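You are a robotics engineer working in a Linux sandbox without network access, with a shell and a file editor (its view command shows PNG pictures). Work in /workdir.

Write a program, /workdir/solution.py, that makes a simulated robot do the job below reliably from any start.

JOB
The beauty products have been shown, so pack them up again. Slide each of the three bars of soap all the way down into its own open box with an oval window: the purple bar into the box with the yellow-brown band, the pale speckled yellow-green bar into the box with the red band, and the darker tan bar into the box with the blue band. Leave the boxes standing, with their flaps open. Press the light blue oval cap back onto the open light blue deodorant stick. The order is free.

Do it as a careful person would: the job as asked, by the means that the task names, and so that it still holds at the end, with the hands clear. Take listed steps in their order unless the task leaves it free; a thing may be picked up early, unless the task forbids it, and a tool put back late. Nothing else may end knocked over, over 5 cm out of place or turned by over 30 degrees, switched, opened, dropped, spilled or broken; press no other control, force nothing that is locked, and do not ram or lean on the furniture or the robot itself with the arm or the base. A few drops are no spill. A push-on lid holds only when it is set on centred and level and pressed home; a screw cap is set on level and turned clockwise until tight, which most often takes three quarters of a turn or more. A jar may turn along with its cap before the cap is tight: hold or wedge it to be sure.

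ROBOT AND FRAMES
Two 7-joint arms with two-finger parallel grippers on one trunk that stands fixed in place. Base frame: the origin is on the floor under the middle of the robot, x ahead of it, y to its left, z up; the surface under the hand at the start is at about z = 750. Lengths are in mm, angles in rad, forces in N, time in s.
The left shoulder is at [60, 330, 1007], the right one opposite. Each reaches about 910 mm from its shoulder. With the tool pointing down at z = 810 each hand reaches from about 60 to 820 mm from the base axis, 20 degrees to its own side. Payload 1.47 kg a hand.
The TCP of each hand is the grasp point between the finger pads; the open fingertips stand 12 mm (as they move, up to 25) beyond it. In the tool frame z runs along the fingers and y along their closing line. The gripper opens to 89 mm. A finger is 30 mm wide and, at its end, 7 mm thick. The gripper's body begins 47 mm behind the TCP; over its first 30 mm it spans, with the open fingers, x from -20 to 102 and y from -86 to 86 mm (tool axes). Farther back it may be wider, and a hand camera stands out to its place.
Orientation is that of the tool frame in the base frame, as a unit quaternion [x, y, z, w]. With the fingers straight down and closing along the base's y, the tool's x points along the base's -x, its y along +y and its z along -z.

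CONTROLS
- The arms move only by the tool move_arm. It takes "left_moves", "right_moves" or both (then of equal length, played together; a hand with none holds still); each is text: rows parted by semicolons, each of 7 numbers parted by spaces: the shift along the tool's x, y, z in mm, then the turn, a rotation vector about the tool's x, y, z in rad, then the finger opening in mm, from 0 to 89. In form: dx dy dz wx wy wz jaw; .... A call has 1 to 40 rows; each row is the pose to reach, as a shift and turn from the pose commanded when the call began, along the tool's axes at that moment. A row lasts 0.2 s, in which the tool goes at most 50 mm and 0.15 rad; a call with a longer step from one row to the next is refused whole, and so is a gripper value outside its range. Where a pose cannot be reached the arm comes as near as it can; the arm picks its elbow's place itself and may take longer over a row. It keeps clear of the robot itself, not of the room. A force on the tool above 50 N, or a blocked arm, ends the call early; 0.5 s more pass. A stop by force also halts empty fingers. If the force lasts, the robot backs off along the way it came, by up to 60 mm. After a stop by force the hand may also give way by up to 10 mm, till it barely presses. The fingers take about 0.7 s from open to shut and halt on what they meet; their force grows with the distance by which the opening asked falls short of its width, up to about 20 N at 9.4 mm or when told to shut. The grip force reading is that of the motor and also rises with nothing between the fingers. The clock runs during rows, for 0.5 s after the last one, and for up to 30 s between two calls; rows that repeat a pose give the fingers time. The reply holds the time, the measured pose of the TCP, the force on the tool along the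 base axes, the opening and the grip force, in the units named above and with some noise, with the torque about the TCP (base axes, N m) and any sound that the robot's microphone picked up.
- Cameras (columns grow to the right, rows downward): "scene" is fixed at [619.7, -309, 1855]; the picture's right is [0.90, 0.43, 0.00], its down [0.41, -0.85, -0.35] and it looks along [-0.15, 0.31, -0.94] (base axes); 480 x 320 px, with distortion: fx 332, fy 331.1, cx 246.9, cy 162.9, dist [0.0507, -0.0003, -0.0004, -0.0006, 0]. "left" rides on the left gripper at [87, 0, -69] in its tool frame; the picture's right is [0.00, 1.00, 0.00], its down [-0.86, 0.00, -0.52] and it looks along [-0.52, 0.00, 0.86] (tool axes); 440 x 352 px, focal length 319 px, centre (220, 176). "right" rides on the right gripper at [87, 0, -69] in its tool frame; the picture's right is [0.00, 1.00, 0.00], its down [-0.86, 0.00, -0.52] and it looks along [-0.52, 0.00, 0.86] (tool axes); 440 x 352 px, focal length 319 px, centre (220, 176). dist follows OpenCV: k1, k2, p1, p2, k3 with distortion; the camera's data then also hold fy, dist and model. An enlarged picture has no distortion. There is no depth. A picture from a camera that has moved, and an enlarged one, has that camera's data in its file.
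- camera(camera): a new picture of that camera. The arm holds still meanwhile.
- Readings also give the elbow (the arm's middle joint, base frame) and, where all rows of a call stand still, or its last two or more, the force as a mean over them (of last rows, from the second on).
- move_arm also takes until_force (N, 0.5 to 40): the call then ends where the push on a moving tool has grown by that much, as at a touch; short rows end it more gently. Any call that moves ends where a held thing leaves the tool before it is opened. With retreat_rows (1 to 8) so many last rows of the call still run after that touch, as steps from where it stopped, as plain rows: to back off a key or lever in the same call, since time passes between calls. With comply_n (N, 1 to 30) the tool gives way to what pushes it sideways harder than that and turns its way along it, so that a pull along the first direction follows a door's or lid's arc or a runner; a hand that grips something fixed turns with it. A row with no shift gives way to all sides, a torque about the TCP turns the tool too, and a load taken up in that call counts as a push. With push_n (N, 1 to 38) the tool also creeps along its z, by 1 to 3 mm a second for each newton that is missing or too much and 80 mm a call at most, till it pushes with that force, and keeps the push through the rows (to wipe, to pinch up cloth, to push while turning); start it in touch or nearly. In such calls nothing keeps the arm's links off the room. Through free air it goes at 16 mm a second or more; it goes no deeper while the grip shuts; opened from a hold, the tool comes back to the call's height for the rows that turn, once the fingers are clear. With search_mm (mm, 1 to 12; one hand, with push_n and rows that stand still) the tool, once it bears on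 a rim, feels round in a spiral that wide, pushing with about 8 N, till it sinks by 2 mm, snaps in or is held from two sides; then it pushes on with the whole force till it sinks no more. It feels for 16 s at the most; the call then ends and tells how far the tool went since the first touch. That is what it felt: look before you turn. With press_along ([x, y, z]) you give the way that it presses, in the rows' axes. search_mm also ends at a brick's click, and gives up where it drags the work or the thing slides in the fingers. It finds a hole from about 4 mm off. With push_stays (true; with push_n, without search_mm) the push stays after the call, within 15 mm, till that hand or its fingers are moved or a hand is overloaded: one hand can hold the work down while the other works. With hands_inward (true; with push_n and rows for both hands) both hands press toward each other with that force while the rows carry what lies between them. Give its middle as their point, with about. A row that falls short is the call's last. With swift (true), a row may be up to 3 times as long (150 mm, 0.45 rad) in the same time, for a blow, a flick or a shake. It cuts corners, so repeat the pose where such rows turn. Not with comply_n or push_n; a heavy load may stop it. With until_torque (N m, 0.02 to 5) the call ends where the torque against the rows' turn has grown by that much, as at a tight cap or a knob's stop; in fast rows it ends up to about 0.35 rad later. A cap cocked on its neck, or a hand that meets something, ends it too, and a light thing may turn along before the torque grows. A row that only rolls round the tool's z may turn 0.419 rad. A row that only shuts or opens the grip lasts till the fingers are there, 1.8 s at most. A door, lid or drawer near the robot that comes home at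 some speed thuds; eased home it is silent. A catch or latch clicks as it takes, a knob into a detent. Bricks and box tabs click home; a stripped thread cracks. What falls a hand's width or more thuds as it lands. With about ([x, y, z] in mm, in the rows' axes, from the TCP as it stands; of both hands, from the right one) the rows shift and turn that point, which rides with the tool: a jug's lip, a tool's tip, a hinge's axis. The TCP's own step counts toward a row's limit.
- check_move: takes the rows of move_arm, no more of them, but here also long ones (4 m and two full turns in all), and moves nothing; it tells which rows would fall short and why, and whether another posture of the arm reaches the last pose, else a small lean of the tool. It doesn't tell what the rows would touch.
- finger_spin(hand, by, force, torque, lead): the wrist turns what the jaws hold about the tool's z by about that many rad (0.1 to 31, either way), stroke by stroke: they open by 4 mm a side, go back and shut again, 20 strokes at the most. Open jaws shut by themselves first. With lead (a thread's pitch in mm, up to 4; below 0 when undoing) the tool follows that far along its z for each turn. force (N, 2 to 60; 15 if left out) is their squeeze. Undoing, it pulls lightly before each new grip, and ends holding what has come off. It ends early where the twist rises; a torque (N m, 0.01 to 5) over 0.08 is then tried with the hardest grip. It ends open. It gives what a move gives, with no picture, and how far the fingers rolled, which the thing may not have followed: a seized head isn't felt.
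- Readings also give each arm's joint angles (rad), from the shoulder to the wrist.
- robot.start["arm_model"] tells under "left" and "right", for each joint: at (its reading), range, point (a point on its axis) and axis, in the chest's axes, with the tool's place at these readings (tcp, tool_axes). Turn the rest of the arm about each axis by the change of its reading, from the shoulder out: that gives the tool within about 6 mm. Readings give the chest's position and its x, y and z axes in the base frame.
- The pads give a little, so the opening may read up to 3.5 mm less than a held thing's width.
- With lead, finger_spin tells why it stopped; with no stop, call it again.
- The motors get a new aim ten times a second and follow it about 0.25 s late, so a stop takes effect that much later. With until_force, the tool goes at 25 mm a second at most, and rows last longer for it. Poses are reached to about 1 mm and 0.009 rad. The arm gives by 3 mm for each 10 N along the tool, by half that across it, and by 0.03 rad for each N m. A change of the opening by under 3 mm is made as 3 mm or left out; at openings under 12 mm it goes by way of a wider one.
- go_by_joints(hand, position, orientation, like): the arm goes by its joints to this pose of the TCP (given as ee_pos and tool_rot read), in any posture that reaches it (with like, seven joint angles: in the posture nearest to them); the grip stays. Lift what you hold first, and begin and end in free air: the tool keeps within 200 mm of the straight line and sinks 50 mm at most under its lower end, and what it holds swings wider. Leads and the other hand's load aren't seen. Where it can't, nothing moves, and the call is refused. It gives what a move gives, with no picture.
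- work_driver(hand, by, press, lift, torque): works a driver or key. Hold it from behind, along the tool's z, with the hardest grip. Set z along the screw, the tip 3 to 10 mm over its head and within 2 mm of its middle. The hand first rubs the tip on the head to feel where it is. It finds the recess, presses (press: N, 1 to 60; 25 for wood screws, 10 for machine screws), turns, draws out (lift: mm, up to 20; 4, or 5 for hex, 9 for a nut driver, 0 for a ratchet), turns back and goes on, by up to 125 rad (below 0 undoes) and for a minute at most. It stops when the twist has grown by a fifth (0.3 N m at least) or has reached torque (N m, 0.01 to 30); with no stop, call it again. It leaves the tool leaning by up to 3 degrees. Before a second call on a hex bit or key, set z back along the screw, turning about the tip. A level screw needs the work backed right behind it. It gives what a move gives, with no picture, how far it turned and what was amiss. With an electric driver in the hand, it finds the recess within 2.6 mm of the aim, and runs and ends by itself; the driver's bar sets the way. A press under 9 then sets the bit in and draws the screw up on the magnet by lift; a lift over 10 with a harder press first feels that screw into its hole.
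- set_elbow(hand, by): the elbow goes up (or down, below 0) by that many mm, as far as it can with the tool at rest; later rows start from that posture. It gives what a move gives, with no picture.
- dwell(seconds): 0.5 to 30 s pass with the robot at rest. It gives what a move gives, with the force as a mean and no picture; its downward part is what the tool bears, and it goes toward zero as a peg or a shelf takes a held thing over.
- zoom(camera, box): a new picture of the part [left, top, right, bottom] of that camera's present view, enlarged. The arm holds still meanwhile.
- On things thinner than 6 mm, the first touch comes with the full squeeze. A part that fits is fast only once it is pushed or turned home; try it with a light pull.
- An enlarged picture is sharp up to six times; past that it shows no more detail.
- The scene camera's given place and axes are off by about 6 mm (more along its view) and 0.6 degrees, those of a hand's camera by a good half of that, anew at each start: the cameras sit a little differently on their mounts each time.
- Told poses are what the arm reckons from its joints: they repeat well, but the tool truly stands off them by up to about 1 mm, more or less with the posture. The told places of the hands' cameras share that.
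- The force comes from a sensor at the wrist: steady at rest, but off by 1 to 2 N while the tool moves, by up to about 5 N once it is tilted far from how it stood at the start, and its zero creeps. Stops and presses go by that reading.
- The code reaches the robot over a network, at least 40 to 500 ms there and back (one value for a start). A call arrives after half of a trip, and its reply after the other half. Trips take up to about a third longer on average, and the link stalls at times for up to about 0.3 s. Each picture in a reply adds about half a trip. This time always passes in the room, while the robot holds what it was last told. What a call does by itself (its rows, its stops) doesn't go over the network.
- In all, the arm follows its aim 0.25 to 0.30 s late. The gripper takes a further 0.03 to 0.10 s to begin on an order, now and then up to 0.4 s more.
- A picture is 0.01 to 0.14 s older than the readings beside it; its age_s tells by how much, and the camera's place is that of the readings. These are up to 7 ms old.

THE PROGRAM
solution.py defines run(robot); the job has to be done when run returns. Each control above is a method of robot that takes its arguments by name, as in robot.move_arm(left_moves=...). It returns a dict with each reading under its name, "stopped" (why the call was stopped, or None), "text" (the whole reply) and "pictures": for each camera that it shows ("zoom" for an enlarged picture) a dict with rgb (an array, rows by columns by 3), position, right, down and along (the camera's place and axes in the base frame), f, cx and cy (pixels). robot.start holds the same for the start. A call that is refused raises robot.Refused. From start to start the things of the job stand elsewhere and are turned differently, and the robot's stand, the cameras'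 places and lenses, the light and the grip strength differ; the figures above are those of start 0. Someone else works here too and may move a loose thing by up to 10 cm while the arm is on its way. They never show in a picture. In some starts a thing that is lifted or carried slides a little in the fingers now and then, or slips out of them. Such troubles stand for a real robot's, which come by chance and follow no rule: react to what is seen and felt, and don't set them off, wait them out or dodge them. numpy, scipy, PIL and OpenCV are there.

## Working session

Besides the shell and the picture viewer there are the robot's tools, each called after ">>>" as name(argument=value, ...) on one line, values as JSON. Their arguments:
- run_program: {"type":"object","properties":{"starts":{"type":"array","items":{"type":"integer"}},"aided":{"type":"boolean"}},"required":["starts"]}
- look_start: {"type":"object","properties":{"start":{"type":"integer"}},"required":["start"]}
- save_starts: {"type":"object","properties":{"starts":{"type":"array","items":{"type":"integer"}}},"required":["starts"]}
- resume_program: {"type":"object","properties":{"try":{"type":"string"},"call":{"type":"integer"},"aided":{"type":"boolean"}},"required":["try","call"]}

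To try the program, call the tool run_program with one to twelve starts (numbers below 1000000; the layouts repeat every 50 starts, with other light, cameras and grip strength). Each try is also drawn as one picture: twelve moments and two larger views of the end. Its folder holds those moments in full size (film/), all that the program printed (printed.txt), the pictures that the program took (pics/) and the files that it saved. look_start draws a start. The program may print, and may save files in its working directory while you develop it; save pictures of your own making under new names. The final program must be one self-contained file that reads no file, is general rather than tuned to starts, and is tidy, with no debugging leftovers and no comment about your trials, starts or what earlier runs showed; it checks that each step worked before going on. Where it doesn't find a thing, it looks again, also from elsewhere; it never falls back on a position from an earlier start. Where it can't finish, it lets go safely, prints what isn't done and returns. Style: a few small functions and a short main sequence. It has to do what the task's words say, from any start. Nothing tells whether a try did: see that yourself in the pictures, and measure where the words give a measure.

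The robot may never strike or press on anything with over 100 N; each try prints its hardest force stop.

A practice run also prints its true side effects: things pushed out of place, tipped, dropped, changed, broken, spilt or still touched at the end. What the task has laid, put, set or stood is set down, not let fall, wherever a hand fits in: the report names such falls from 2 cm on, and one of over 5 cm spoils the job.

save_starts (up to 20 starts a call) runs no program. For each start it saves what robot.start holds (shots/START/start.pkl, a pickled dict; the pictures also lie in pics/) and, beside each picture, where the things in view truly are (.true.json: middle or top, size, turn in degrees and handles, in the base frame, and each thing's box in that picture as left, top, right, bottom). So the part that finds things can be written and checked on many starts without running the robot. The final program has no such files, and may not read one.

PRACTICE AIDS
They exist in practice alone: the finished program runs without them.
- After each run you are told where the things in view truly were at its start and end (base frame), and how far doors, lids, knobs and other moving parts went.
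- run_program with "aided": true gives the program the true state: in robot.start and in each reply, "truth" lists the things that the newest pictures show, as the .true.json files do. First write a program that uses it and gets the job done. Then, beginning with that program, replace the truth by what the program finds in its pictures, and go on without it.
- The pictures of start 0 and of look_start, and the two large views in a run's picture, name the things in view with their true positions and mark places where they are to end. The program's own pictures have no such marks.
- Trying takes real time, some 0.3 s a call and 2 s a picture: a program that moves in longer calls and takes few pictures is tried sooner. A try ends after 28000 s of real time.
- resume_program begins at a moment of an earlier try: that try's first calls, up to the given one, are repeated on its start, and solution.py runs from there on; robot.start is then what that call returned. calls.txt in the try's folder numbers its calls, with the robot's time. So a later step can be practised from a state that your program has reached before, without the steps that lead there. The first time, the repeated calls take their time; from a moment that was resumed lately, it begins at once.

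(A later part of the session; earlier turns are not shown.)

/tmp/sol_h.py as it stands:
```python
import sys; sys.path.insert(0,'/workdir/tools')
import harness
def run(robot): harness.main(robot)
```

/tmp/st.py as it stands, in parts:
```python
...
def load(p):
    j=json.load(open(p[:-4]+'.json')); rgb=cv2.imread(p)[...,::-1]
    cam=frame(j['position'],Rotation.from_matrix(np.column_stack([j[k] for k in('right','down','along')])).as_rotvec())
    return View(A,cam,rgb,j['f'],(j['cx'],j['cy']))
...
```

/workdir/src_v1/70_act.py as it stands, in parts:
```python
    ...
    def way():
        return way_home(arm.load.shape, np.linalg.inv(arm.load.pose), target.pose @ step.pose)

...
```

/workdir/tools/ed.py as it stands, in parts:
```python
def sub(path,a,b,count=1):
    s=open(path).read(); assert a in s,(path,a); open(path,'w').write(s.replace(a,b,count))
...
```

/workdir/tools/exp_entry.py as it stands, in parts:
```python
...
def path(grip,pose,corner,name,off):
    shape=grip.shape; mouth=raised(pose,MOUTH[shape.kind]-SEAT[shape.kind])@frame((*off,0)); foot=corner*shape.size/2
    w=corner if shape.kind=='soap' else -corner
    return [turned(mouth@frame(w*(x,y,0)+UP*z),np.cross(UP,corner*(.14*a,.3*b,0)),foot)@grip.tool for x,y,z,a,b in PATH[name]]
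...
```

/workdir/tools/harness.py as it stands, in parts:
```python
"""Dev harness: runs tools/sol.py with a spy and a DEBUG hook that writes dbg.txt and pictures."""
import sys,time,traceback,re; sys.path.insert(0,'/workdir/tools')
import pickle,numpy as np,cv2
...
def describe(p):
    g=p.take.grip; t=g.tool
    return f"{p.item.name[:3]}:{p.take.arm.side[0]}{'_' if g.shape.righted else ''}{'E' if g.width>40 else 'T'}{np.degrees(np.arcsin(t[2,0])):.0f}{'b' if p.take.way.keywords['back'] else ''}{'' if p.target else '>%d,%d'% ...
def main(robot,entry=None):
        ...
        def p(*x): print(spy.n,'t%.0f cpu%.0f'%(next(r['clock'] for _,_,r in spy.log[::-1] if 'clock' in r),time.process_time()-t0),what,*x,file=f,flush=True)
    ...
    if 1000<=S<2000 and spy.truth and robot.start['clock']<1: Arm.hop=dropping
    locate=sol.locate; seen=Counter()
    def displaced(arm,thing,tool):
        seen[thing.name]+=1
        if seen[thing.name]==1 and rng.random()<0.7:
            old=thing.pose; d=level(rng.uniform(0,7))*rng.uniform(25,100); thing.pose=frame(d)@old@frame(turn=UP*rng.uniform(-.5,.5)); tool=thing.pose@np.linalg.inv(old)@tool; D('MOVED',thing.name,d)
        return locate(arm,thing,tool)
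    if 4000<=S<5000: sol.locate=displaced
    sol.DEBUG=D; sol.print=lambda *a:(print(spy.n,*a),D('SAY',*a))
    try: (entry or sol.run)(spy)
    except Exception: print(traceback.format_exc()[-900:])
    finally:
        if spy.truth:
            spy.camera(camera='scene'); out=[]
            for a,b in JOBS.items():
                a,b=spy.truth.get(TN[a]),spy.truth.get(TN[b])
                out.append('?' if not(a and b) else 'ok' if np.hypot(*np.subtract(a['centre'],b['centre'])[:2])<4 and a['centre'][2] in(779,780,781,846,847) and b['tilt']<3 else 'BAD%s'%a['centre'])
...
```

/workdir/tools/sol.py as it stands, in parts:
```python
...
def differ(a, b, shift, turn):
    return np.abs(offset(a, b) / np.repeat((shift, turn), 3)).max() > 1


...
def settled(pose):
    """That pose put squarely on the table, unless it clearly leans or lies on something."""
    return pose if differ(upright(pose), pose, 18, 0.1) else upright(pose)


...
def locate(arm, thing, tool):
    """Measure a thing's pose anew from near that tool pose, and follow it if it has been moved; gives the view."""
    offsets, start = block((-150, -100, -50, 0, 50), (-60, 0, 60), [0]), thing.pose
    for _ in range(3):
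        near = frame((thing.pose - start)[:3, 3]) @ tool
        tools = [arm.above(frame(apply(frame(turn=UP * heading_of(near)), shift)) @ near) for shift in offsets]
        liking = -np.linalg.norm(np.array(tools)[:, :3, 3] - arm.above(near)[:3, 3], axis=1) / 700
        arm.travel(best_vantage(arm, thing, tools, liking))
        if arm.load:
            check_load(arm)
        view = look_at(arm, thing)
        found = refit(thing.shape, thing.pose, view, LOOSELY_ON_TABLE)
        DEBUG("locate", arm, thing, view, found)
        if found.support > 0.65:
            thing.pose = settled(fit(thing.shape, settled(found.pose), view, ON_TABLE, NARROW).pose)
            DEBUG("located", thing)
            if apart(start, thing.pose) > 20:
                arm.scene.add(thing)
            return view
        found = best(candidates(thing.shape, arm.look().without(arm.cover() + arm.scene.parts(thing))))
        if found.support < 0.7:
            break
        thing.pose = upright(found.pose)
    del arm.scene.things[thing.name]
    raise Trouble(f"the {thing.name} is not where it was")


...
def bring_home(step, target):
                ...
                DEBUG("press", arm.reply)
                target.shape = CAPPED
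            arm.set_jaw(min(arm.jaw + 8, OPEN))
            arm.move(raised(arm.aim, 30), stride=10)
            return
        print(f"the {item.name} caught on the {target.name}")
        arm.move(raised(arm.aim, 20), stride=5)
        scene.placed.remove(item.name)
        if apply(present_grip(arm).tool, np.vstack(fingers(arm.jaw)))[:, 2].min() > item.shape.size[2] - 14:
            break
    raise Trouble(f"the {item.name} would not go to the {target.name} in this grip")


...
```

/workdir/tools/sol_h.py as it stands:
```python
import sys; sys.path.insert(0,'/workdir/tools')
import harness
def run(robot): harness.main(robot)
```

```bash
cd /workdir; cat > /tmp/e4.py <<'EOF'
import sys; sys.path.insert(0,'/workdir/tools')
from ed import *
sub(C,'''        if found.support > 0.65:
            thing.pose = settled(''','''        if found.support > (0.65 if differ(thing.pose, found.pose, 5, 0.06) else 0.5):
            thing.pose = settled(''')
sub(X,'item.shape.size[2] - 14:\n            break','item.shape.size[2] - 11:\n            break')
sub('/workdir/tools/harness.py',"    sol.DEBUG=D;","""    if 7000<=S<8000:
        plain=sol.grips; sol.grips=lambda shape:[g for g in plain(shape) if g.play<20 or shape.righted]
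    sol.DEBUG=D;""")
sub('/workdir/tools/harness.py',"""{'b' if p.take.way.keywords['back'] else ''}""","""{'b' if p.take.way.keywords['back'] else ''}{'s' if g.play<20 else ''}""")
EOF
python /tmp/e4.py; sh tools/build.sh; cp tools/sol_h.py solution.py; sed -n 1,42p src/60_plan.py
```

```text
# ---------------------------------------------------------------- choosing hand and grip

@dataclass(eq=False)
class Grip:
    shape: Shape
    tool: np.ndarray   # in the thing's frame
    width: float
    cost: float = 0.0
    play: float = 22.0   # how much wider than the thing the fingers open

    @property
    def opening(self):
        return min(self.width + self.play, OPEN)


Step = namedtuple("Step", "cost arm grip pose way")   # taking or leaving a thing at a pose; way gives the tool's path
Plan = namedtuple("Plan", "cost item take leave target")   # without a target the item is left on the table
LEANS = np.radians([0, 15, 30, 45, 55, 62])
RELAY = 2.0   # the cost of setting a thing down on the way, to take it anew


def tip_at(point, heading, lean, jaw):
    """The tool pose that has the lowest corner of the fingers at that point."""
    return tool_pose(point, heading, lean) @ frame((15 * np.clip(lean / 0.2, -1, 1), 0, -fingertip(jaw)))


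@cache
def grips(shape):
    """Ways to take a thing by its top. A toppled one is taken so that the fingers stay clear of its foot to be."""
    found, length, height = [], shape.size[0], shape.size[2]
    for quarter, lean in product(range(4), np.radians([-45, -32, 0, 45, 55]) if shape.righted else LEANS):
        heading, ends = quarter * np.pi / 2, quarter % 2
        width = shape.size[1 - ends]
        if shape.righted:
            spots = [(-12 * np.sign(lean), min(24, height - 5), 0, 22)]
        else:
            middle, snug, edge = (0, min(24, height - 11), 0, 22), (0, 14, 1, 11), (15 - length / 2, 18, 1, 22)
            spots = [middle, snug] + [edge] * (1 - ends)
        for shift, depth, cost, play in spots:
            tool = tip_at(UP * (height - depth) + level(heading) * shift, heading, lean, width)
            found.append(Grip(shape, tool, width, cost + 0.7 * lean ** 2 + 0.6 * ends, play))
    return found
```

>>> run_program(starts=[6032,6082,6132,6070,6084,6040,7003,7012,7018,7027], aided=true)

```text
start 6032: the program ran to its end; ended at 461 s after 226 calls; force stops 0; side effects: none; picture: runs/043_start6032/film.png
truly, at the start (base frame, mm): lavender soap middle [350.0, -257.0, 778.0], turned 104.0 degrees; lavender soap box top [542.0, -53.0, 752.0], turned -91.0 degrees; mint soap middle [418.0, -430.0, 778.0], turned 28.0 degrees; mint soap box top [758.0, 25.0, 752.0], turned 135.0 degrees; oatmeal soap middle [376.0, -71.0, 778.0], turned -97.0 degrees; oatmeal soap box top [440.0, 99.0, 752.0], turned -27.0 degrees; deodorant stick middle [593.0, 184.0, 802.0], turned 81.0 degrees; oatmeal soap box flap middle [454.0, 127.0, 823.0], turned to 160.0 degrees (shut 0.0, open 160.0); oatmeal soap box middle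 [440.0, 99.0, 783.0], turned -27.0 degrees; deodorant cap middle [520.0, 190.0, 767.0], turned -90.0 degrees; lavender soap box flap middle [573.0, -54.0, 823.0], turned to 160.0 degrees (shut 0.0, open 160.0); lavender soap box middle [542.0, -53.0, 783.0], turned -91.0 degrees; perfume vial middle [571.0, -257.0, 758.0], turned -93.0 degrees; perfume sample box flap middle [573.0, -311.0, 759.0], turned to 0.0 degrees (shut 0.0, open 160.0); body butter jar lid middle [667.0, 260.0, 808.0], turned -76.0 degrees; perfume cap middle [615.0, -259.0, 758.0], turned -93.0 degrees
truly, at the end (base frame, mm): lavender soap middle [538.0, -53.0, 780.0], turned 89.0 degrees; mint soap middle [758.0, 26.0, 780.0], turned 134.0 degrees; oatmeal soap middle [440.0, 99.0, 780.0], turned -26.0 degrees; oatmeal soap box top [439.0, 99.0, 752.0], turned -26.0 degrees; deodorant stick middle [594.0, 184.0, 802.0], turned 81.0 degrees
truly, parts that move: oatmeal soap box flap turns from 0 (shut) to 160 (open) degrees: 160 at the start, 160 to 160 on the way, 160 at the end; lavender soap box flap turns from 0 (shut) to 160 (open) degrees: 160 at the start, 160 to 160 on the way, 160 at the end; perfume sample box flap turns from 0 (shut) to 160 (open) degrees: 0 at the start, 0 to 0 on the way, 0 at the end; yellow cage lid turns from 0 (shut) to 105 (open) degrees: -0 at the start, -0 to -0 on the way, -0 at the end; mint soap box flap turns from 0 (shut) to 160 (open) degrees: 160 at the start, 160 to 160 on the way, 160 at the end; face oil box flap turns from 0 (shut) to 160 (open) degrees: -0 at the start, -0 to -0 on the way, -0 at the end; mirror head turns from 0 (shut) to 35 (open) degrees: 0 at the start, 0 to 0 on the way, 0 at the end; face sponge box flap turns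 from 0 (shut) to 160 (open) degrees: -0 at the start, -0 to -0 on the way, -0 at the end
ok ok ok ok cpu 71

start 6082: the program ran to its end; ended at 468 s after 226 calls; force stops 0; side effects: none; picture: runs/043_start6082/film.png
truly, at the start (base frame, mm): lavender soap middle [350.0, -257.0, 778.0], turned 104.0 degrees; lavender soap box top [542.0, -53.0, 752.0], turned -91.0 degrees; mint soap middle [418.0, -430.0, 778.0], turned 28.0 degrees; mint soap box top [758.0, 25.0, 752.0], turned 135.0 degrees; oatmeal soap middle [376.0, -71.0, 778.0], turned -97.0 degrees; oatmeal soap box top [440.0, 99.0, 752.0], turned -27.0 degrees; deodorant stick middle [593.0, 184.0, 802.0], turned 81.0 degrees; oatmeal soap box flap middle [454.0, 127.0, 823.0], turned to 160.0 degrees (shut 0.0, open 160.0); oatmeal soap box middle [440.0, 99.0, 783.0], turned -27.0 degrees; deodorant cap middle [520.0, 190.0, 767.0], turned -90.0 degrees; lavender soap box flap middle [573.0, -54.0, 823.0], turned to 160.0 degrees (shut 0.0, open 160.0); perfume vial middle [571.0, -257.0, 758.0], turned -93.0 degrees; perfume sample box flap middle [573.0, -311.0, 759.0], turned to 0.0 degrees (shut 0.0, open 160.0); lavender soap box middle [542.0, -53.0, 783.0], turned -91.0 degrees; body butter jar lid middle [667.0, 260.0, 808.0], turned -76.0 degrees; yellow cage hook middle [556.0, -444.0, 813.0], turned to -0.0 degrees (shut 0.0, open 80.0)
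truly, at the end (base frame, mm): lavender soap middle [539.0, -54.0, 780.0], turned 91.0 degrees; mint soap middle [759.0, 25.0, 780.0], turned 135.0 degrees; mint soap box top [760.0, 24.0, 752.0], turned 135.0 degrees; oatmeal soap middle [439.0, 98.0, 780.0], turned -27.0 degrees; oatmeal soap box top [439.0, 99.0, 752.0], turned -27.0 degrees; deodorant stick middle [594.0, 184.0, 802.0], turned 81.0 degrees
truly, parts that move: oatmeal soap box flap turns from 0 (shut) to 160 (open) degrees: 160 at the start, 160 to 160 on the way, 160 at the end; lavender soap box flap turns from 0 (shut) to 160 (open) degrees: 160 at the start, 160 to 160 on the way, 160 at the end; perfume sample box flap turns from 0 (shut) to 160 (open) degrees: 0 at the start, 0 to 0 on the way, 0 at the end; yellow cage hook turns from 0 (shut) to 80 (open) degrees: -0 at the start, -0 to -0 on the way, -0 at the end; yellow cage lid turns from 0 (shut) to 105 (open) degrees: -0 at the start, -0 to -0 on the way, -0 at the end; mint soap box flap turns from 0 (shut) to 160 (open) degrees: 160 at the start, 160 to 160 on the way, 160 at the end; face oil box flap turns from 0 (shut) to 160 (open) degrees: -0 at the start, -0 to -0 on the way, -0 at the end; mirror head turns from 0 (shut) to 35 (open) degrees: 0 at the start, 0 to 0 on the way, 0 at the end
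ok ok ok ok cpu 81

start 6132: the program ran to its end; ended at 723 s after 447 calls; force stops 0; side effects: none; picture: runs/043_start6132/film.png
truly, at the start (base frame, mm): lavender soap middle [350.0, -257.0, 778.0], turned 104.0 degrees; lavender soap box top [542.0, -53.0, 752.0], turned -91.0 degrees; mint soap middle [418.0, -430.0, 778.0], turned 28.0 degrees; mint soap box top [758.0, 25.0, 752.0], turned 135.0 degrees; oatmeal soap middle [376.0, -71.0, 778.0], turned -97.0 degrees; oatmeal soap box top [440.0, 99.0, 752.0], turned -27.0 degrees; deodorant stick middle [593.0, 184.0, 802.0], turned 81.0 degrees; oatmeal soap box flap middle [454.0, 127.0, 823.0], turned to 160.0 degrees (shut 0.0, open 160.0); oatmeal soap box middle [440.0, 99.0, 783.0], turned -27.0 degrees; deodorant cap middle [520.0, 190.0, 767.0], turned -90.0 degrees; body butter jar lid middle [667.0, 260.0, 808.0], turned -76.0 degrees; lavender soap box flap middle [573.0, -54.0, 823.0], turned to 160.0 degrees (shut 0.0, open 160.0); perfume vial middle [571.0, -257.0, 758.0], turned -93.0 degrees; body butter jar middle [667.0, 260.0, 780.0], turned -76.0 degrees; perfume sample box flap middle [573.0, -311.0, 759.0], turned to 0.0 degrees (shut 0.0, open 160.0); lavender soap box middle [542.0, -53.0, 783.0], turned -91.0 degrees
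truly, at the end (base frame, mm): lavender soap middle [536.0, -51.0, 780.0], turned 89.0 degrees; lavender soap box top [538.0, -51.0, 752.0], turned -91.0 degrees; mint soap middle [759.0, 25.0, 780.0], turned 134.0 degrees; oatmeal soap middle [440.0, 97.0, 780.0], turned -27.0 degrees; deodorant stick middle [594.0, 184.0, 802.0], turned 81.0 degrees
truly, parts that move: oatmeal soap box flap turns from 0 (shut) to 160 (open) degrees: 160 at the start, 160 to 160 on the way, 160 at the end; lavender soap box flap turns from 0 (shut) to 160 (open) degrees: 160 at the start, 160 to 160 on the way, 160 at the end; perfume sample box flap turns from 0 (shut) to 160 (open) degrees: 0 at the start, 0 to 0 on the way, 0 at the end; yellow cage hook turns from 0 (shut) to 80 (open) degrees: -0 at the start, -0 to -0 on the way, -0 at the end; yellow cage lid turns from 0 (shut) to 105 (open) degrees: -0 at the start, -0 to -0 on the way, -0 at the end; mint soap box flap turns from 0 (shut) to 160 (open) degrees: 160 at the start, 160 to 160 on the way, 160 at the end; face oil box flap turns from 0 (shut) to 160 (open) degrees: -0 at the start, -0 to -0 on the way, -0 at the end; mirror head turns from 0 (shut) to 35 (open) degrees: 0 at the start, 0 to 0 on the way, 0 at the end
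248 the right arm did not get where it was sent
280 the yellow-brown box is not where it was
ok ok ok ok cpu 146

start 6070: the program ran to its end; ended at 572 s after 284 calls; force stops 0; side effects: none; picture: runs/043_start6070/film.png
truly, at the start (base frame, mm): lavender soap middle [845.0, 457.0, 778.0], turned -139.0 degrees; lavender soap box top [582.0, 491.0, 752.0], turned -99.0 degrees; mint soap middle [834.0, 602.0, 778.0], turned 139.0 degrees; mint soap box top [409.0, 450.0, 752.0], turned 98.0 degrees; oatmeal soap middle [879.0, 16.0, 778.0], turned 29.0 degrees; oatmeal soap box top [733.0, 460.0, 752.0], turned -111.0 degrees; deodorant stick middle [237.0, 218.0, 802.0], turned -54.0 degrees; foundation cap middle [463.0, 111.0, 820.0], turned 99.0 degrees; lipstick cap middle [418.0, 14.0, 797.0], turned 93.0 degrees; primer tube middle [462.0, 69.0, 804.0], turned -79.0 degrees; lip balm pot lid middle [346.0, 41.0, 773.0], turned 90.0 degrees; lipstick middle [418.0, 14.0, 781.0], turned 93.0 degrees; cleansing balm jar lid middle [428.0, -78.0, 787.0], turned 77.0 degrees; mint soap box flap middle [378.0, 446.0, 823.0], turned to 160.0 degrees (shut 0.0, open 160.0); face sponge box flap middle [515.0, 597.0, 854.0], turned to -0.0 degrees (shut 0.0, open 160.0); face oil box flap middle [422.0, 229.0, 844.0], turned to -0.0 degrees (shut 0.0, open 160.0)
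truly, at the end (base frame, mm): lavender soap middle [581.0, 491.0, 780.0], turned -99.0 degrees; lavender soap box top [581.0, 492.0, 752.0], turned -99.0 degrees; mint soap middle [412.0, 451.0, 780.0], turned -82.0 degrees; oatmeal soap middle [731.0, 460.0, 780.0], turned 69.0 degrees; oatmeal soap box top [731.0, 461.0, 752.0], turned -111.0 degrees; deodorant stick middle [238.0, 218.0, 802.0], turned -54.0 degrees; mirror head middle [465.0, -420.0, 950.0], turned to 0.0 degrees (shut 0.0, open 35.0); face sponge box flap middle [515.0, 597.0, 854.0], turned to -0.0 degrees (shut 0.0, open 160.0); silk hydrangea bunch middle [517.0, 869.0, 876.0], turned 90.0 degrees; mint soap box flap middle [381.0, 447.0, 823.0], turned to 160.0 degrees (shut 0.0, open 160.0); diffuser gift box flap middle [295.0, 851.0, 881.0], turned to -0.0 degrees (shut 0.0, open 160.0); face sponge box middle [518.0, 598.0, 809.0], turned 100.0 degrees
truly, parts that move: mint soap box flap turns from 0 (shut) to 160 (open) degrees: 160 at the start, 160 to 160 on the way, 160 at the end; face sponge box flap turns from 0 (shut) to 160 (open) degrees: -0 at the start, -0 to -0 on the way, -0 at the end; face oil box flap turns from 0 (shut) to 160 (open) degrees: -0 at the start, -0 to -0 on the way, -0 at the end; mirror head turns from 0 (shut) to 35 (open) degrees: 0 at the start, 0 to 0 on the way, 0 at the end; face brush head turns from 0 (shut) to 360 (open) degrees: 0 at the start, 0 to 0 on the way, 0 at the end; lavender soap box flap turns from 0 (shut) to 160 (open) degrees: 160 at the start, 160 to 160 on the way, 160 at the end; oatmeal soap box flap turns from 0 (shut) to 160 (open) degrees: 160 at the start, 160 to 160 on the way, 160 at the end; diffuser gift box flap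 turns from 0 (shut) to 160 (open) degrees: -0 at the start, -0 to -0 on the way, -0 at the end
ok ok ok ok cpu 91

start 6084: the program ran to its end; ended at 494 s after 282 calls; force stops 0; side effects: none; picture: runs/043_start6084/film.png
truly, at the start (base frame, mm): lavender soap middle [829.0, 356.0, 778.0], turned 144.0 degrees; lavender soap box top [627.0, 351.0, 752.0], turned -70.0 degrees; mint soap middle [920.0, 531.0, 778.0], turned 157.0 degrees; mint soap box top [773.0, 644.0, 752.0], turned -69.0 degrees; oatmeal soap middle [810.0, 82.0, 778.0], turned 81.0 degrees; oatmeal soap box top [575.0, 250.0, 752.0], turned 143.0 degrees; deodorant stick middle [228.0, 245.0, 802.0], turned 150.0 degrees; foundation cap middle [463.0, 111.0, 820.0], turned 99.0 degrees; primer tube middle [462.0, 69.0, 804.0], turned -79.0 degrees; lipstick cap middle [418.0, 14.0, 797.0], turned 93.0 degrees; body butter jar lid middle [583.0, 90.0, 808.0], turned 104.0 degrees; oil dropper middle [450.0, 191.0, 802.0], turned 104.0 degrees; foundation bottle middle [463.0, 111.0, 788.0], turned 99.0 degrees; face oil box flap middle [422.0, 229.0, 844.0], turned to -0.0 degrees (shut 0.0, open 160.0); lipstick middle [418.0, 14.0, 781.0], turned 93.0 degrees; primer cap middle [463.0, 69.0, 762.0], turned -79.0 degrees
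truly, at the end (base frame, mm): lavender soap middle [627.0, 351.0, 780.0], turned 109.0 degrees; mint soap middle [769.0, 648.0, 780.0], turned 111.0 degrees; oatmeal soap middle [575.0, 251.0, 780.0], turned 143.0 degrees; deodorant stick middle [227.0, 247.0, 802.0], turned 152.0 degrees; mirror head middle [465.0, -420.0, 950.0], turned to 0.0 degrees (shut 0.0, open 35.0); face sponge box flap middle [515.0, 597.0, 854.0], turned to -0.0 degrees (shut 0.0, open 160.0); silk hydrangea bunch middle [517.0, 868.0, 876.0], turned 90.0 degrees; diffuser gift box flap middle [295.0, 851.0, 881.0], turned to -0.0 degrees (shut 0.0, open 160.0); face sponge box middle [518.0, 598.0, 809.0], turned 100.0 degrees
truly, parts that move: face oil box flap turns from 0 (shut) to 160 (open) degrees: -0 at the start, -0 to -0 on the way, -0 at the end; face sponge box flap turns from 0 (shut) to 160 (open) degrees: -0 at the start, -0 to -0 on the way, -0 at the end; zip case lid turns from 0 (shut) to 115 (open) degrees: -0 at the start, -0 to -0 on the way, -0 at the end; small roller stone turns from 0 (shut) to 360 (open) degrees: 1.3 at the start, 1.3 to 1.3 on the way, 1.3 at the end; oatmeal soap box flap turns from 0 (shut) to 160 (open) degrees: 160 at the start, 160 to 160 on the way, 160 at the end; lavender soap box flap turns from 0 (shut) to 160 (open) degrees: 160 at the start, 160 to 160 on the way, 160 at the end; diffuser gift box flap turns from 0 (shut) to 160 (open) degrees: -0 at the start, -0 to -0 on the way, -0 at the end; mirror head turns from 0 (shut) to 35 (open) degrees: 0 at the start, 0 to 0 on the way, 0 at the end
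232 the fingers met something on their way to the speckled soap
ok ok ok ok cpu 81

start 6040: the program ran to its end; ended at 614 s after 379 calls; force stops 0; side effects: none; picture: runs/043_start6040/film.png
truly, at the start (base frame, mm): lavender soap middle [289.0, -180.0, 778.0], turned 88.0 degrees; lavender soap box top [518.0, 95.0, 752.0], turned 151.0 degrees; mint soap middle [430.0, -224.0, 778.0], turned 90.0 degrees; mint soap box top [782.0, 47.0, 752.0], turned 132.0 degrees; oatmeal soap middle [429.0, 284.0, 778.0], turned -110.0 degrees; oatmeal soap box top [567.0, 236.0, 752.0], turned 90.0 degrees; deodorant stick middle [716.0, -37.0, 802.0], turned 19.0 degrees; oatmeal soap box flap middle [536.0, 236.0, 823.0], turned to 160.0 degrees (shut 0.0, open 160.0); deodorant cap middle [520.0, 240.0, 767.0], turned -90.0 degrees; oatmeal soap box middle [567.0, 236.0, 783.0], turned 90.0 degrees; lavender soap box flap middle [503.0, 68.0, 823.0], turned to 160.0 degrees (shut 0.0, open 160.0); body butter jar lid middle [667.0, 310.0, 808.0], turned -76.0 degrees; perfume vial middle [571.0, -207.0, 758.0], turned -93.0 degrees; lavender soap box middle [518.0, 95.0, 783.0], turned 151.0 degrees; perfume sample box flap middle [573.0, -261.0, 759.0], turned to 0.0 degrees (shut 0.0, open 160.0); perfume cap middle [615.0, -209.0, 758.0], turned -93.0 degrees
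truly, at the end (base frame, mm): lavender soap middle [521.0, 101.0, 780.0], turned -31.0 degrees; lavender soap box top [519.0, 101.0, 752.0], turned 149.0 degrees; mint soap middle [783.0, 47.0, 780.0], turned 132.0 degrees; mint soap box top [781.0, 48.0, 752.0], turned 132.0 degrees; oatmeal soap middle [570.0, 234.0, 780.0], turned 91.0 degrees; deodorant stick middle [717.0, -37.0, 802.0], turned 19.0 degrees
truly, parts that move: oatmeal soap box flap turns from 0 (shut) to 160 (open) degrees: 160 at the start, 160 to 160 on the way, 160 at the end; lavender soap box flap turns from 0 (shut) to 160 (open) degrees: 160 at the start, 159.8 to 160 on the way, 159.8 at the end; perfume sample box flap turns from 0 (shut) to 160 (open) degrees: 0 at the start, 0 to 0 on the way, 0 at the end; yellow cage lid turns from 0 (shut) to 105 (open) degrees: -0 at the start, -0 to -0 on the way, -0 at the end; yellow cage hook turns from 0 (shut) to 80 (open) degrees: -0 at the start, -0 to -0 on the way, -0 at the end; mint soap box flap turns from 0 (shut) to 160 (open) degrees: 160 at the start, 160 to 160 on the way, 160 at the end; face sponge box flap turns from 0 (shut) to 160 (open) degrees: -0 at the start, -0 to -0 on the way, -0 at the end; face oil box flap turns from 0 (shut) to 160 (open) degrees: -0 at the start, -0 to -0 on the way, -0 at the end
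131 the tan soap caught on the blue box
ok ok ok ok cpu 128

start 7003: the program ran to its end; ended at 877 s after 467 calls; force stops 0; side effects: none; picture: runs/043_start7003/film.png
truly, at the start (base frame, mm): lavender soap middle [499.0, -138.0, 778.0], turned 134.0 degrees; lavender soap box top [724.0, -76.0, 752.0], turned 100.0 degrees; mint soap middle [431.0, -294.0, 778.0], turned -12.0 degrees; mint soap box top [558.0, -38.0, 752.0], turned 151.0 degrees; oatmeal soap middle [362.0, -25.0, 778.0], turned -170.0 degrees; oatmeal soap box top [584.0, -215.0, 752.0], turned 166.0 degrees; deodorant stick middle [760.0, -174.0, 802.0], turned 164.0 degrees; oatmeal soap box flap middle [577.0, -245.0, 823.0], turned to 160.0 degrees (shut 0.0, open 160.0); mint soap box flap middle [543.0, -65.0, 823.0], turned to 160.0 degrees (shut 0.0, open 160.0); oatmeal soap box middle [584.0, -215.0, 783.0], turned 166.0 degrees; yellow cage hook middle [606.0, -494.0, 813.0], turned to -0.0 degrees (shut 0.0, open 80.0); yellow cage lid middle [645.0, -498.0, 835.0], turned to -0.0 degrees (shut 0.0, open 105.0); perfume vial middle [621.0, -307.0, 758.0], turned -93.0 degrees; perfume sample box flap middle [623.0, -361.0, 759.0], turned to 0.0 degrees (shut 0.0, open 160.0); mint soap box middle [558.0, -38.0, 783.0], turned 151.0 degrees; perfume vial middle [624.0, -420.0, 758.0], turned -95.0 degrees
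truly, at the end (base frame, mm): lavender soap middle [724.0, -77.0, 780.0], turned 99.0 degrees; mint soap middle [558.0, -37.0, 780.0], turned -29.0 degrees; oatmeal soap middle [585.0, -214.0, 780.0], turned 166.0 degrees; deodorant stick middle [761.0, -174.0, 802.0], turned 163.0 degrees
truly, parts that move: oatmeal soap box flap turns from 0 (shut) to 160 (open) degrees: 160 at the start, 160 to 160 on the way, 160 at the end; mint soap box flap turns from 0 (shut) to 160 (open) degrees: 160 at the start, 160 to 160 on the way, 160 at the end; yellow cage hook turns from 0 (shut) to 80 (open) degrees: -0 at the start, -0 to -0 on the way, -0 at the end; yellow cage lid turns from 0 (shut) to 105 (open) degrees: -0 at the start, -0 to -0 on the way, -0 at the end; perfume sample box flap turns from 0 (shut) to 160 (open) degrees: 0 at the start, 0 to 0 on the way, 0 at the end; lavender soap box flap turns from 0 (shut) to 160 (open) degrees: 160 at the start, 160 to 160 on the way, 160 at the end; face oil box flap turns from 0 (shut) to 160 (open) degrees: -0 at the start, -0 to -0 on the way, -0 at the end; mirror head turns from 0 (shut) to 35 (open) degrees: 0 at the start, 0 to 0 on the way, 0 at the end
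118 the tan soap has slipped out of the fingers
246 the cap has slipped out of the fingers
347 the cap has slipped out of the fingers
382 the cap stands the other way up
ok ok ok ok cpu 135

start 7012: the program ran to its end; ended at 564 s after 344 calls; force stops 0; side effects: none; picture: runs/043_start7012/film.png
truly, at the start (base frame, mm): lavender soap middle [473.0, 87.0, 778.0], turned -129.0 degrees; lavender soap box top [690.0, -129.0, 752.0], turned -7.0 degrees; mint soap middle [356.0, -253.0, 778.0], turned 171.0 degrees; mint soap box top [516.0, -125.0, 752.0], turned -35.0 degrees; oatmeal soap middle [289.0, -13.0, 778.0], turned -20.0 degrees; oatmeal soap box top [671.0, 97.0, 752.0], turned 97.0 degrees; deodorant stick middle [901.0, 194.0, 802.0], turned 38.0 degrees; deodorant cap middle [520.0, 190.0, 767.0], turned -90.0 degrees; mint soap box flap middle [534.0, -100.0, 823.0], turned to 160.0 degrees (shut 0.0, open 160.0); body butter jar lid middle [667.0, 260.0, 808.0], turned -76.0 degrees; mint soap box middle [516.0, -125.0, 783.0], turned -35.0 degrees; body butter jar middle [667.0, 260.0, 780.0], turned -76.0 degrees; oatmeal soap box flap middle [640.0, 93.0, 823.0], turned to 160.0 degrees (shut 0.0, open 160.0); oatmeal soap box middle [671.0, 97.0, 783.0], turned 97.0 degrees; perfume vial middle [571.0, -257.0, 758.0], turned -93.0 degrees; lavender soap box flap middle [694.0, -98.0, 823.0], turned to 160.0 degrees (shut 0.0, open 160.0)
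truly, at the end (base frame, mm): lavender soap middle [690.0, -130.0, 780.0], turned 173.0 degrees; mint soap middle [516.0, -126.0, 780.0], turned 145.0 degrees; oatmeal soap middle [671.0, 98.0, 780.0], turned -83.0 degrees; oatmeal soap box top [671.0, 97.0, 752.0], turned 97.0 degrees; deodorant stick middle [903.0, 194.0, 802.0], turned 38.0 degrees
truly, parts that move: mint soap box flap turns from 0 (shut) to 160 (open) degrees: 160 at the start, 160 to 160 on the way, 160 at the end; oatmeal soap box flap turns from 0 (shut) to 160 (open) degrees: 160 at the start, 160 to 160 on the way, 160 at the end; lavender soap box flap turns from 0 (shut) to 160 (open) degrees: 160 at the start, 160 to 160 on the way, 160 at the end; yellow cage lid turns from 0 (shut) to 105 (open) degrees: -0 at the start, -0 to -0 on the way, -0 at the end; face oil box flap turns from 0 (shut) to 160 (open) degrees: -0 at the start, -0 to -0 on the way, -0 at the end; mirror head turns from 0 (shut) to 35 (open) degrees: 0 at the start, 0 to 0 on the way, 0 at the end; face sponge box flap turns from 0 (shut) to 160 (open) degrees: -0 at the start, -0 to -0 on the way, -0 at the end; black cage lid turns from 0 (shut) to 105 (open) degrees: -0 at the start, -0 to -0 on the way, -0 at the end
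150 the speckled soap has slipped out of the fingers
232 the tan soap has slipped out of the fingers
328 the left arm did not get where it was sent
329 the left arm did not get where it was sent
ok ok ok ok cpu 99

start 7018: the program ran to its end; ended at 851 s after 472 calls; force stops 0; side effects: mint soap is still touched; picture: runs/043_start7018/film.png
truly, at the start (base frame, mm): lavender soap middle [411.0, -132.0, 778.0], turned -120.0 degrees; lavender soap box top [539.0, -46.0, 752.0], turned -93.0 degrees; mint soap middle [336.0, -21.0, 778.0], turned 133.0 degrees; mint soap box top [885.0, -41.0, 752.0], turned -41.0 degrees; oatmeal soap middle [409.0, 337.0, 778.0], turned -62.0 degrees; oatmeal soap box top [486.0, 104.0, 752.0], turned -158.0 degrees; deodorant stick middle [781.0, 39.0, 802.0], turned -62.0 degrees; oatmeal soap box flap middle [498.0, 75.0, 823.0], turned to 160.0 degrees (shut 0.0, open 160.0); oatmeal soap box middle [486.0, 104.0, 783.0], turned -158.0 degrees; deodorant cap middle [570.0, 240.0, 767.0], turned -90.0 degrees; lavender soap box flap middle [570.0, -48.0, 823.0], turned to 160.0 degrees (shut 0.0, open 160.0); lavender soap box middle [539.0, -46.0, 783.0], turned -93.0 degrees; body butter jar lid middle [717.0, 310.0, 808.0], turned -76.0 degrees; perfume vial middle [621.0, -207.0, 758.0], turned -93.0 degrees; perfume sample box flap middle [623.0, -261.0, 759.0], turned to 0.0 degrees (shut 0.0, open 160.0); body butter jar middle [717.0, 310.0, 780.0], turned -76.0 degrees
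truly, at the end (base frame, mm): lavender soap middle [543.0, -49.0, 780.0], turned -96.0 degrees; mint soap middle [422.0, -123.0, 919.0], turned -171.0 degrees; mint soap box top [885.0, -41.0, 752.0], turned -41.0 degrees; oatmeal soap middle [486.0, 104.0, 780.0], turned 22.0 degrees; deodorant stick middle [782.0, 38.0, 802.0], turned -62.0 degrees; lavender soap box flap middle [573.0, -53.0, 823.0], turned to 160.0 degrees (shut 0.0, open 160.0); lavender soap box middle [542.0, -49.0, 783.0], turned -96.0 degrees; oatmeal soap box flap middle [496.0, 76.0, 823.0], turned to 160.0 degrees (shut 0.0, open 160.0); oatmeal soap box middle [484.0, 105.0, 783.0], turned -158.0 degrees; perfume vial middle [621.0, -207.0, 758.0], turned -93.0 degrees; perfume sample box flap middle [623.0, -261.0, 759.0], turned to 0.0 degrees (shut 0.0, open 160.0); perfume cap middle [665.0, -209.0, 758.0], turned -93.0 degrees; citrus perfume spray head middle [668.0, -209.0, 758.0], slid to -0.0 (shut 0.0, open 2.0); perfume sample box middle [663.0, -263.0, 759.0], turned 87.0 degrees; perfume vial middle [624.0, -320.0, 758.0], turned -95.0 degrees; yellow cage hook middle [606.0, -394.0, 813.0], turned to -0.0 degrees (shut 0.0, open 80.0)
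truly, parts that move: oatmeal soap box flap turns from 0 (shut) to 160 (open) degrees: 160 at the start, 160 to 160 on the way, 160 at the end; lavender soap box flap turns from 0 (shut) to 160 (open) degrees: 160 at the start, 160 to 160 on the way, 160 at the end; perfume sample box flap turns from 0 (shut) to 160 (open) degrees: 0 at the start, 0 to 0 on the way, 0 at the end; yellow cage hook turns from 0 (shut) to 80 (open) degrees: -0 at the start, -0 to -0 on the way, -0 at the end; yellow cage lid turns from 0 (shut) to 105 (open) degrees: -0 at the start, -0 to -0 on the way, -0 at the end; face sponge box flap turns from 0 (shut) to 160 (open) degrees: -0 at the start, -0 to -0 on the way, -0 at the end; face oil box flap turns from 0 (shut) to 160 (open) degrees: -0 at the start, -0 to -0 on the way, -0 at the end; black cage lid turns from 0 (shut) to 105 (open) degrees: -0 at the start, -0 to -0 on the way, -0 at the end
236 the speckled soap caught on the red box
246 the speckled soap caught on the red box
247 the speckled soap would not go to the red box in this grip
257 the speckled soap has slipped out of the fingers
324 the speckled soap caught on the red box
325 the speckled soap would not go to the red box in this grip
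360 the speckled soap caught on the red box
361 the speckled soap would not go to the red box in this grip
397 the speckled soap caught on the red box
407 the speckled soap caught on the red box
408 the speckled soap would not go to the red box in this grip
416 the right arm did not get where it was sent
417 the right arm did not get where it was sent
418 the right arm did not get where it was sent
419 the right arm did not get where it was sent
420 the right arm did not get where it was sent
421 the right arm did not get where it was sent
422 the right arm did not get where it was sent
423 the right arm did not get where it was sent
424 the right arm did not get where it was sent
425 the right arm did not get where it was sent
426 the right arm did not get where it was sent
427 the right arm did not get where it was sent
428 the right arm did not get where it was sent
429 the right arm did not get where it was sent
430 the right arm did not get where it was sent
431 the right arm did not get where it was sent
432 the right arm did not get where it was sent
433 the right arm did not get where it was sent
434 the right arm did not get where it was sent
435 the right arm did not get where it was sent
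436 the right arm did not get where it was sent
437 the right arm did not get where it was sent
438 the right arm did not get where it was sent
439 the right arm did not get where it was sent
440 the right arm did not get where it was sent
441 the right arm did not get where it was sent
442 the right arm did not get where it was sent
443 the right arm did not get where it was sent
444 the right arm did not get where it was sent
445 the right arm did not get where it was sent
446 the right arm did not get where it was sent
447 the right arm did not get where it was sent
448 the right arm did not get where it was sent
449 the right arm did not get where it was sent
450 the right arm did not get where it was sent
450 not done: the speckled soap is not home at the red box
ok BAD[422.0, -123.0, 919.0] ok ok cpu 105

start 7027: the program ran to its end; ended at 848 s after 475 calls; force stops 0; side effects: none; picture: runs/043_start7027/film.png
truly, at the start (base frame, mm): lavender soap middle [480.0, 191.0, 778.0], turned 79.0 degrees; lavender soap box top [570.0, -204.0, 752.0], turned -3.0 degrees; mint soap middle [356.0, -387.0, 778.0], turned -121.0 degrees; mint soap box top [759.0, -40.0, 752.0], turned -118.0 degrees; oatmeal soap middle [358.0, 279.0, 778.0], turned -23.0 degrees; oatmeal soap box top [631.0, 92.0, 752.0], turned -56.0 degrees; deodorant stick middle [925.0, 231.0, 802.0], turned 145.0 degrees; lavender soap box flap middle [572.0, -173.0, 823.0], turned to 160.0 degrees (shut 0.0, open 160.0); lavender soap box middle [570.0, -204.0, 783.0], turned -3.0 degrees; deodorant cap middle [570.0, 190.0, 767.0], turned -90.0 degrees; perfume vial middle [621.0, -257.0, 758.0], turned -93.0 degrees; oatmeal soap box flap middle [657.0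, 109.0, 823.0], turned to 160.0 degrees (shut 0.0, open 160.0); perfume sample box flap middle [623.0, -311.0, 759.0], turned to 0.0 degrees (shut 0.0, open 160.0); oatmeal soap box middle [631.0, 92.0, 783.0], turned -56.0 degrees; perfume cap middle [665.0, -259.0, 758.0], turned -93.0 degrees; perfume sample box middle [663.0, -313.0, 759.0], turned 87.0 degrees
truly, at the end (base frame, mm): lavender soap middle [570.0, -204.0, 780.0], turned -4.0 degrees; lavender soap box top [569.0, -204.0, 752.0], turned -3.0 degrees; mint soap middle [760.0, -39.0, 780.0], turned 60.0 degrees; mint soap box top [761.0, -40.0, 752.0], turned -120.0 degrees; oatmeal soap middle [628.0, 91.0, 780.0], turned -57.0 degrees; oatmeal soap box top [628.0, 92.0, 752.0], turned -57.0 degrees; deodorant stick middle [927.0, 230.0, 802.0], turned 145.0 degrees
truly, parts that move: lavender soap box flap turns from 0 (shut) to 160 (open) degrees: 160 at the start, 160 to 160 on the way, 160 at the end; oatmeal soap box flap turns from 0 (shut) to 160 (open) degrees: 160 at the start, 160 to 160 on the way, 160 at the end; perfume sample box flap turns from 0 (shut) to 160 (open) degrees: 0 at the start, 0 to 0 on the way, 0 at the end; yellow cage lid turns from 0 (shut) to 105 (open) degrees: -0 at the start, -0 to -0 on the way, -0 at the end; black cage lid turns from 0 (shut) to 105 (open) degrees: -0 at the start, -0 to -0 on the way, -0 at the end; mint soap box flap turns from 0 (shut) to 160 (open) degrees: 160 at the start, 160 to 160 on the way, 160 at the end; face oil box flap turns from 0 (shut) to 160 (open) degrees: -0 at the start, -0 to -0 on the way, -0 at the end; mirror head turns from 0 (shut) to 35 (open) degrees: 0 at the start, 0 to 0 on the way, 0 at the end
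139 the purple soap has slipped out of the fingers
197 the purple soap has slipped out of the fingers
316 the cap has slipped out of the fingers
386 the cap has slipped out of the fingers
ok ok ok ok cpu 123
```

```bash
cd /workdir; for s in 7018 6132 7012 6084 6040; do python tools/summ.py 043_start$s | cut -c1-260; done; cat > tools/calls.py <<'EOF'
"""python tools/calls.py run a b : calls with joints"""
import sys,pickle,numpy as np
np.set_printoptions(precision=2,suppress=True,linewidth=200)
L=pickle.load(open('/workdir/runs/%s/log.pkl'%sys.argv[1],'rb'))
for i in range(int(sys.argv[2]),int(sys.argv[3])+1):
    name,args,r=L[i]
    if name in('zoom','camera'): print(i,name); continue
    side=args.get('hand') or ('left' if 'left_moves' in args else 'right')
    what=np.round(args['position']) if 'position' in args else '%d rows last %s'%(args[side+'_moves'].count(';')+1,np.array(args[side+'_moves'].split(';')[-1].split(),float))
    if side+'_ee_pos' not in r: print(i,name,side,what,str(r)[:200]); continue
    print(i,name[:5],side[0],what,'->',np.round(r[side+'_ee_pos']),'q',np.array(r[side+'_joint angles']),'w%.0f'%r[side+'_gripper_width'],str(r['stopped'])[:60] if r['stopped'] else '',[l[:130] for l in r['text'].split('\n') if 'short' in l or 'reach' in l][:1] or '')
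EOF
python tools/calls.py 043_start7018 404 419
```

```text
043_start7018 t851 ferr 104.5 .15/.91 .55/.86 -.18/.94 .3/1.01 -.03/.99 .01/1.0  low 0.83@35 WRONG(red box vs deodorant stick [104.5 -80. -18.4] dyaw 20.9 tilt 0) 
 92 pur:rT0s(0.5+0.6) e[-0.1 0.9 1.1] in-1 p[0.1] 
 124 tan:lT0s(0.6+0.6) slid@141 held0.79@144 e[0.6 -0.3 -0.4] in0 p[0.1] 
 157 cap:lT30s(1.0+0.9) slid@172 e[0. 0.3 0. ] in0 psnap p[0.7] 
 188 spe:lT0s>408,-108(0.5+0.5) 
 208 spe:rE62s(2.3+25.8) ref@226 ref@226 e[-0.8 -1.4 0.6] in44 !236 held0.77@244 slid@244 e[-1. 0.2 -0.1] in51 !246 !247 !257 
 295 spe:rE62s(3.6+28.3) slid@317 held0.79@322 e[-0.8 -0.4 0.8] in19 !324 !325 slid@333 
 337 spe:rE62s(2.8+29.0) ref@350 ref@350 held0.62@358 slid@358 e[0.2 0. 0.8] in50 !360 !361 ref@364 ref@364 
 374 spe:rE62s(3.3+29.4) ref@387 ref@387 held0.74@395 e[-0.5 -0.9 1.2] in44 !397 slid@400 slid@405 e[-0.5 0.1 1. ] in27 !407 !408 ref@410 ref@411 ref@411 ref@411 ref@412 ref@412 ref@412 ref@413 ref@413 ref@413 ref@414 ref@414 ref@414 !416 !417 !418 !419 !420 !
043_start6132 t714 ferr 516.6 .52/.87 -.16/.97 .16/.67 -.13/.72 .31/1.0 -.04/.65 -.05/.82 -.01/.65 .01/1.01 -.1/.8 -.02/.66 -.16/.95 .51/.92 .15/.86 .31/1.01 -.06/.99  low 0.84@50 0.74@54 0.60@59 0.72@62 0.45@68 0.81@97 0.75@101 0.83@104 WRONG(yellow-brown box
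 150 tan:lT0(0.0+0.0) e[-0.1 0.4 -0.6] in1 p[-0.3] 
 179 cap:lE0s(4.8+0.8) held0.00@187 held0.79@193 e[-0.1 0. -0.3] in0 psnap p[0.3] 
 206 pur:lT15>408,-12(0.0+0.1) 
 226 pur:rE62s(1.4+39.6) ref@245 ref@246 ref@246 ref@246 !248 ref@248 slid@255 
 259 pur:rE62s(1.9+40.1) ref@274 ref@275 ref@275 ref@275 locate0.41@279 !280 ref@280 slid@287 
 366 pur:lT0(0.0+0.1) slid@385 e[0.6 0.5 -0.2] in0 p[-0.4] 
 398 spe:rE30(0.5+0.4) e[-0.8 -0.5 0.9] in-1 p[-0.2]
043_start7012 t556 ferr 4.3 .15/.98 -.21/.81 .53/.82 .02/1.0 .3/1.01 -.07/1.0  low 0.75@55 WRONG(yellow-brown box vs lavender soap box [-1.5 -4.3 0.6] dyaw -0.7 tilt 0) WRONG(stick vs deodorant stick [1.5 -4.3 0.5] dyaw -0.2 tilt 0) 
 105 pur:rT0s(0.5+0.5) e[0.5 1.5 0.4] in-1 p[0.2] 
 140 spe:rT0s(0.5+0.6) !150 
 191 spe:lT0s(0.6+0.5) e[0.2 1. -0.7] in0 p[-0.4] 
 223 tan:lT0s(1.6+0.6) !232 
 265 tan:lT15s(0.6+0.6) e[0.1 -0.8 -1. ] in1 p[-0.6] 
 301 cap:lE62bs(2.7+12.7) e[-1.6 0.1 -1.3] in1 psnap !328 !329 p[-0.5]
043_start6084 t485 ferr 149.2 -.21/.99 .17/.98 .53/.86 .03/1.01 .28/1.01 -.03/.99  low WRONG(red box vs mint soap [-149.2 112.9 5.6] dyaw -46.3 tilt 0) 
 94 pur:lT30(0.3+0.3) e[0.8 0.9 0. ] in1 p[-0.6] 
 131 tan:lE30(0.5+0.5) e[0.3 -1.1 -0.5] in1 p[-0.5] 
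 165 cap:lE15>456,372(0.3+0.4) 
 184 cap:rT30(0.4+7.9) e[2.2 -0.7 0. ] in-0 psnap p[0.5] 
 220 spe:lT62>744,132(28.1+1.4) !232 
 232 spe:lT62>744,132(28.5+1.9) 
 252 spe:lE30(0.4+0.7) held0.76@273 e[-0.3 0.5 -1.3] in0
043_start6040 t605 ferr 1.2 .14/.85 .59/.91 -.18/.88 -.05/1.0 .27/.99 .02/1.01  low 0.83@49 0.60@88 0.51@92 0.68@96 0.67@100 0.42@104 0.42@109 0.07@246 
 109 tan:lT0(0.1+0.2) e[-0.2 0.1 -1.2] in28 !131 e[-1.6 0.2 -0.6] in1 locate0.52@144 p[-0.1] 
 150 spe:lT30(0.1+0.1) e[0. -0.3 -0.3] in1 p[-0.3] 
 182 pur:lE30(0.9+0.7) e[0.6 0.4 -0.8] in1 p[-0.2] 
 341 cap:lE45b(1.6+0.6) held0.70@350 ref@352 ref@353 slid@356 e[-0.2 -0.5 -2.8] in0 psnap p[0.2]
404 move_ r 7 rows last [-248.28   34.89   42.06    0.     -0.      0.      0.  ] -> [875. -60. 895.] q [-0.18  1.39  1.03  0.91  0.86  0.32 -1.88] w78  
405 zoom
406 zoom
407 move_ r 40 rows last [-19.21  -1.45  18.34  -0.06  -0.26  -0.12   0.  ] -> [874. -62. 893.] q [-0.21  1.42  1.08  0.93  0.88  0.32 -1.94] w78 stopped in row 8 (right hand): the force on the tool changed 
408 move_ r 4 rows last [19.62 -2.72 -2.76 -0.    0.    0.    0.  ] -> [874. -63. 912.] q [-0.22  1.38  1.08  0.95  0.89  0.31 -1.92] w78  
409 move_ r 7 rows last [238.02 -33.01 -33.42  -0.     0.     0.     0.  ] -> [ 874.  -66. 1154.] q [-0.1   1.01  0.81  0.81  0.72  0.45 -1.29] w78  
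410 go_by r [ 815.  -67. 1130.] -> [ 816.  -67. 1130.] q [-0.34  0.89  1.21  1.38  0.87 -0.25 -1.53] w78  
411 go_by r [ 757.  -71. 1145.] -> [ 758.  -72. 1144.] q [-0.13  0.58  0.9   1.61  0.89 -0.58 -1.09] w78  
412 move_ r 4 rows last [-66.1  -10.91 -73.97  -0.45  -0.01   0.08   0.  ] -> [ 670.  -79. 1097.] q [ 0.2   0.64  0.79  1.58  1.21 -1.19 -1.11] w78  
413 move_ r 4 rows last [-66.25  27.73 -69.3   -0.45  -0.02   0.11   0.  ] -> [ 583.  -87. 1049.] q [ 0.55  0.81  0.54  1.32  1.52 -1.61 -1.03] w78  
414 move_ r 4 rows last [-62.75  61.37 -47.5   -0.44  -0.04   0.13   0.  ] -> [ 496.  -94. 1002.] q [ 1.09  1.02 -0.42  0.98  2.39 -1.65 -1.11] w78  
415 move_ r 4 rows last [-54.17  82.78 -13.16  -0.43  -0.05   0.15   0.  ] -> [469. -97. 987.] q [ 1.28  1.27 -1.16  0.9   3.05 -1.65 -1.38] w78  ['right hand out of reach, approached as far as the arm can: row 2 (row 2: joint 5, 6 at its end (1 is at the shoulder); short by 20']
416 move_ r 6 rows last [-120.49   61.95   32.09   -0.31   -0.03    0.11    0.  ] -> [466. -98. 986.] q [ 1.29  1.27 -1.15  0.92  3.05 -1.65 -1.38] w78  ['right hand out of reach, approached as far as the arm can: row 1 (row 1: joint 5, 6 at its end (1 is at the shoulder); short by 20']
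417 move_ r 6 rows last [-119.08   59.     32.2    -0.3    -0.03    0.11    0.  ] -> [463. -99. 984.] q [ 1.3   1.26 -1.15  0.94  3.05 -1.65 -1.37] w78  ['right hand out of reach, approached as far as the arm can: row 1 (row 1: joint 5, 6 at its end (1 is at the shoulder); short by 19']
418 move_ r 6 rows last [-117.49   55.84   32.43   -0.29   -0.03    0.1     0.  ] -> [ 461. -100.  983.] q [ 1.3   1.26 -1.15  0.95  3.05 -1.66 -1.36] w78  ['right hand out of reach, approached as far as the arm can: row 1 (row 1: joint 5, 6 at its end (1 is at the shoulder); short by 18']
419 move_ r 6 rows last [-115.64   53.69   32.47   -0.28   -0.03    0.1     0.  ] -> [ 458. -101.  981.] q [ 1.31  1.26 -1.15  0.96  3.06 -1.65 -1.35] w78  ['right hand out of reach, approached as far as the arm can: row 1 (row 1: joint 5, 6 at its end (1 is at the shoulder); short by 17']
```

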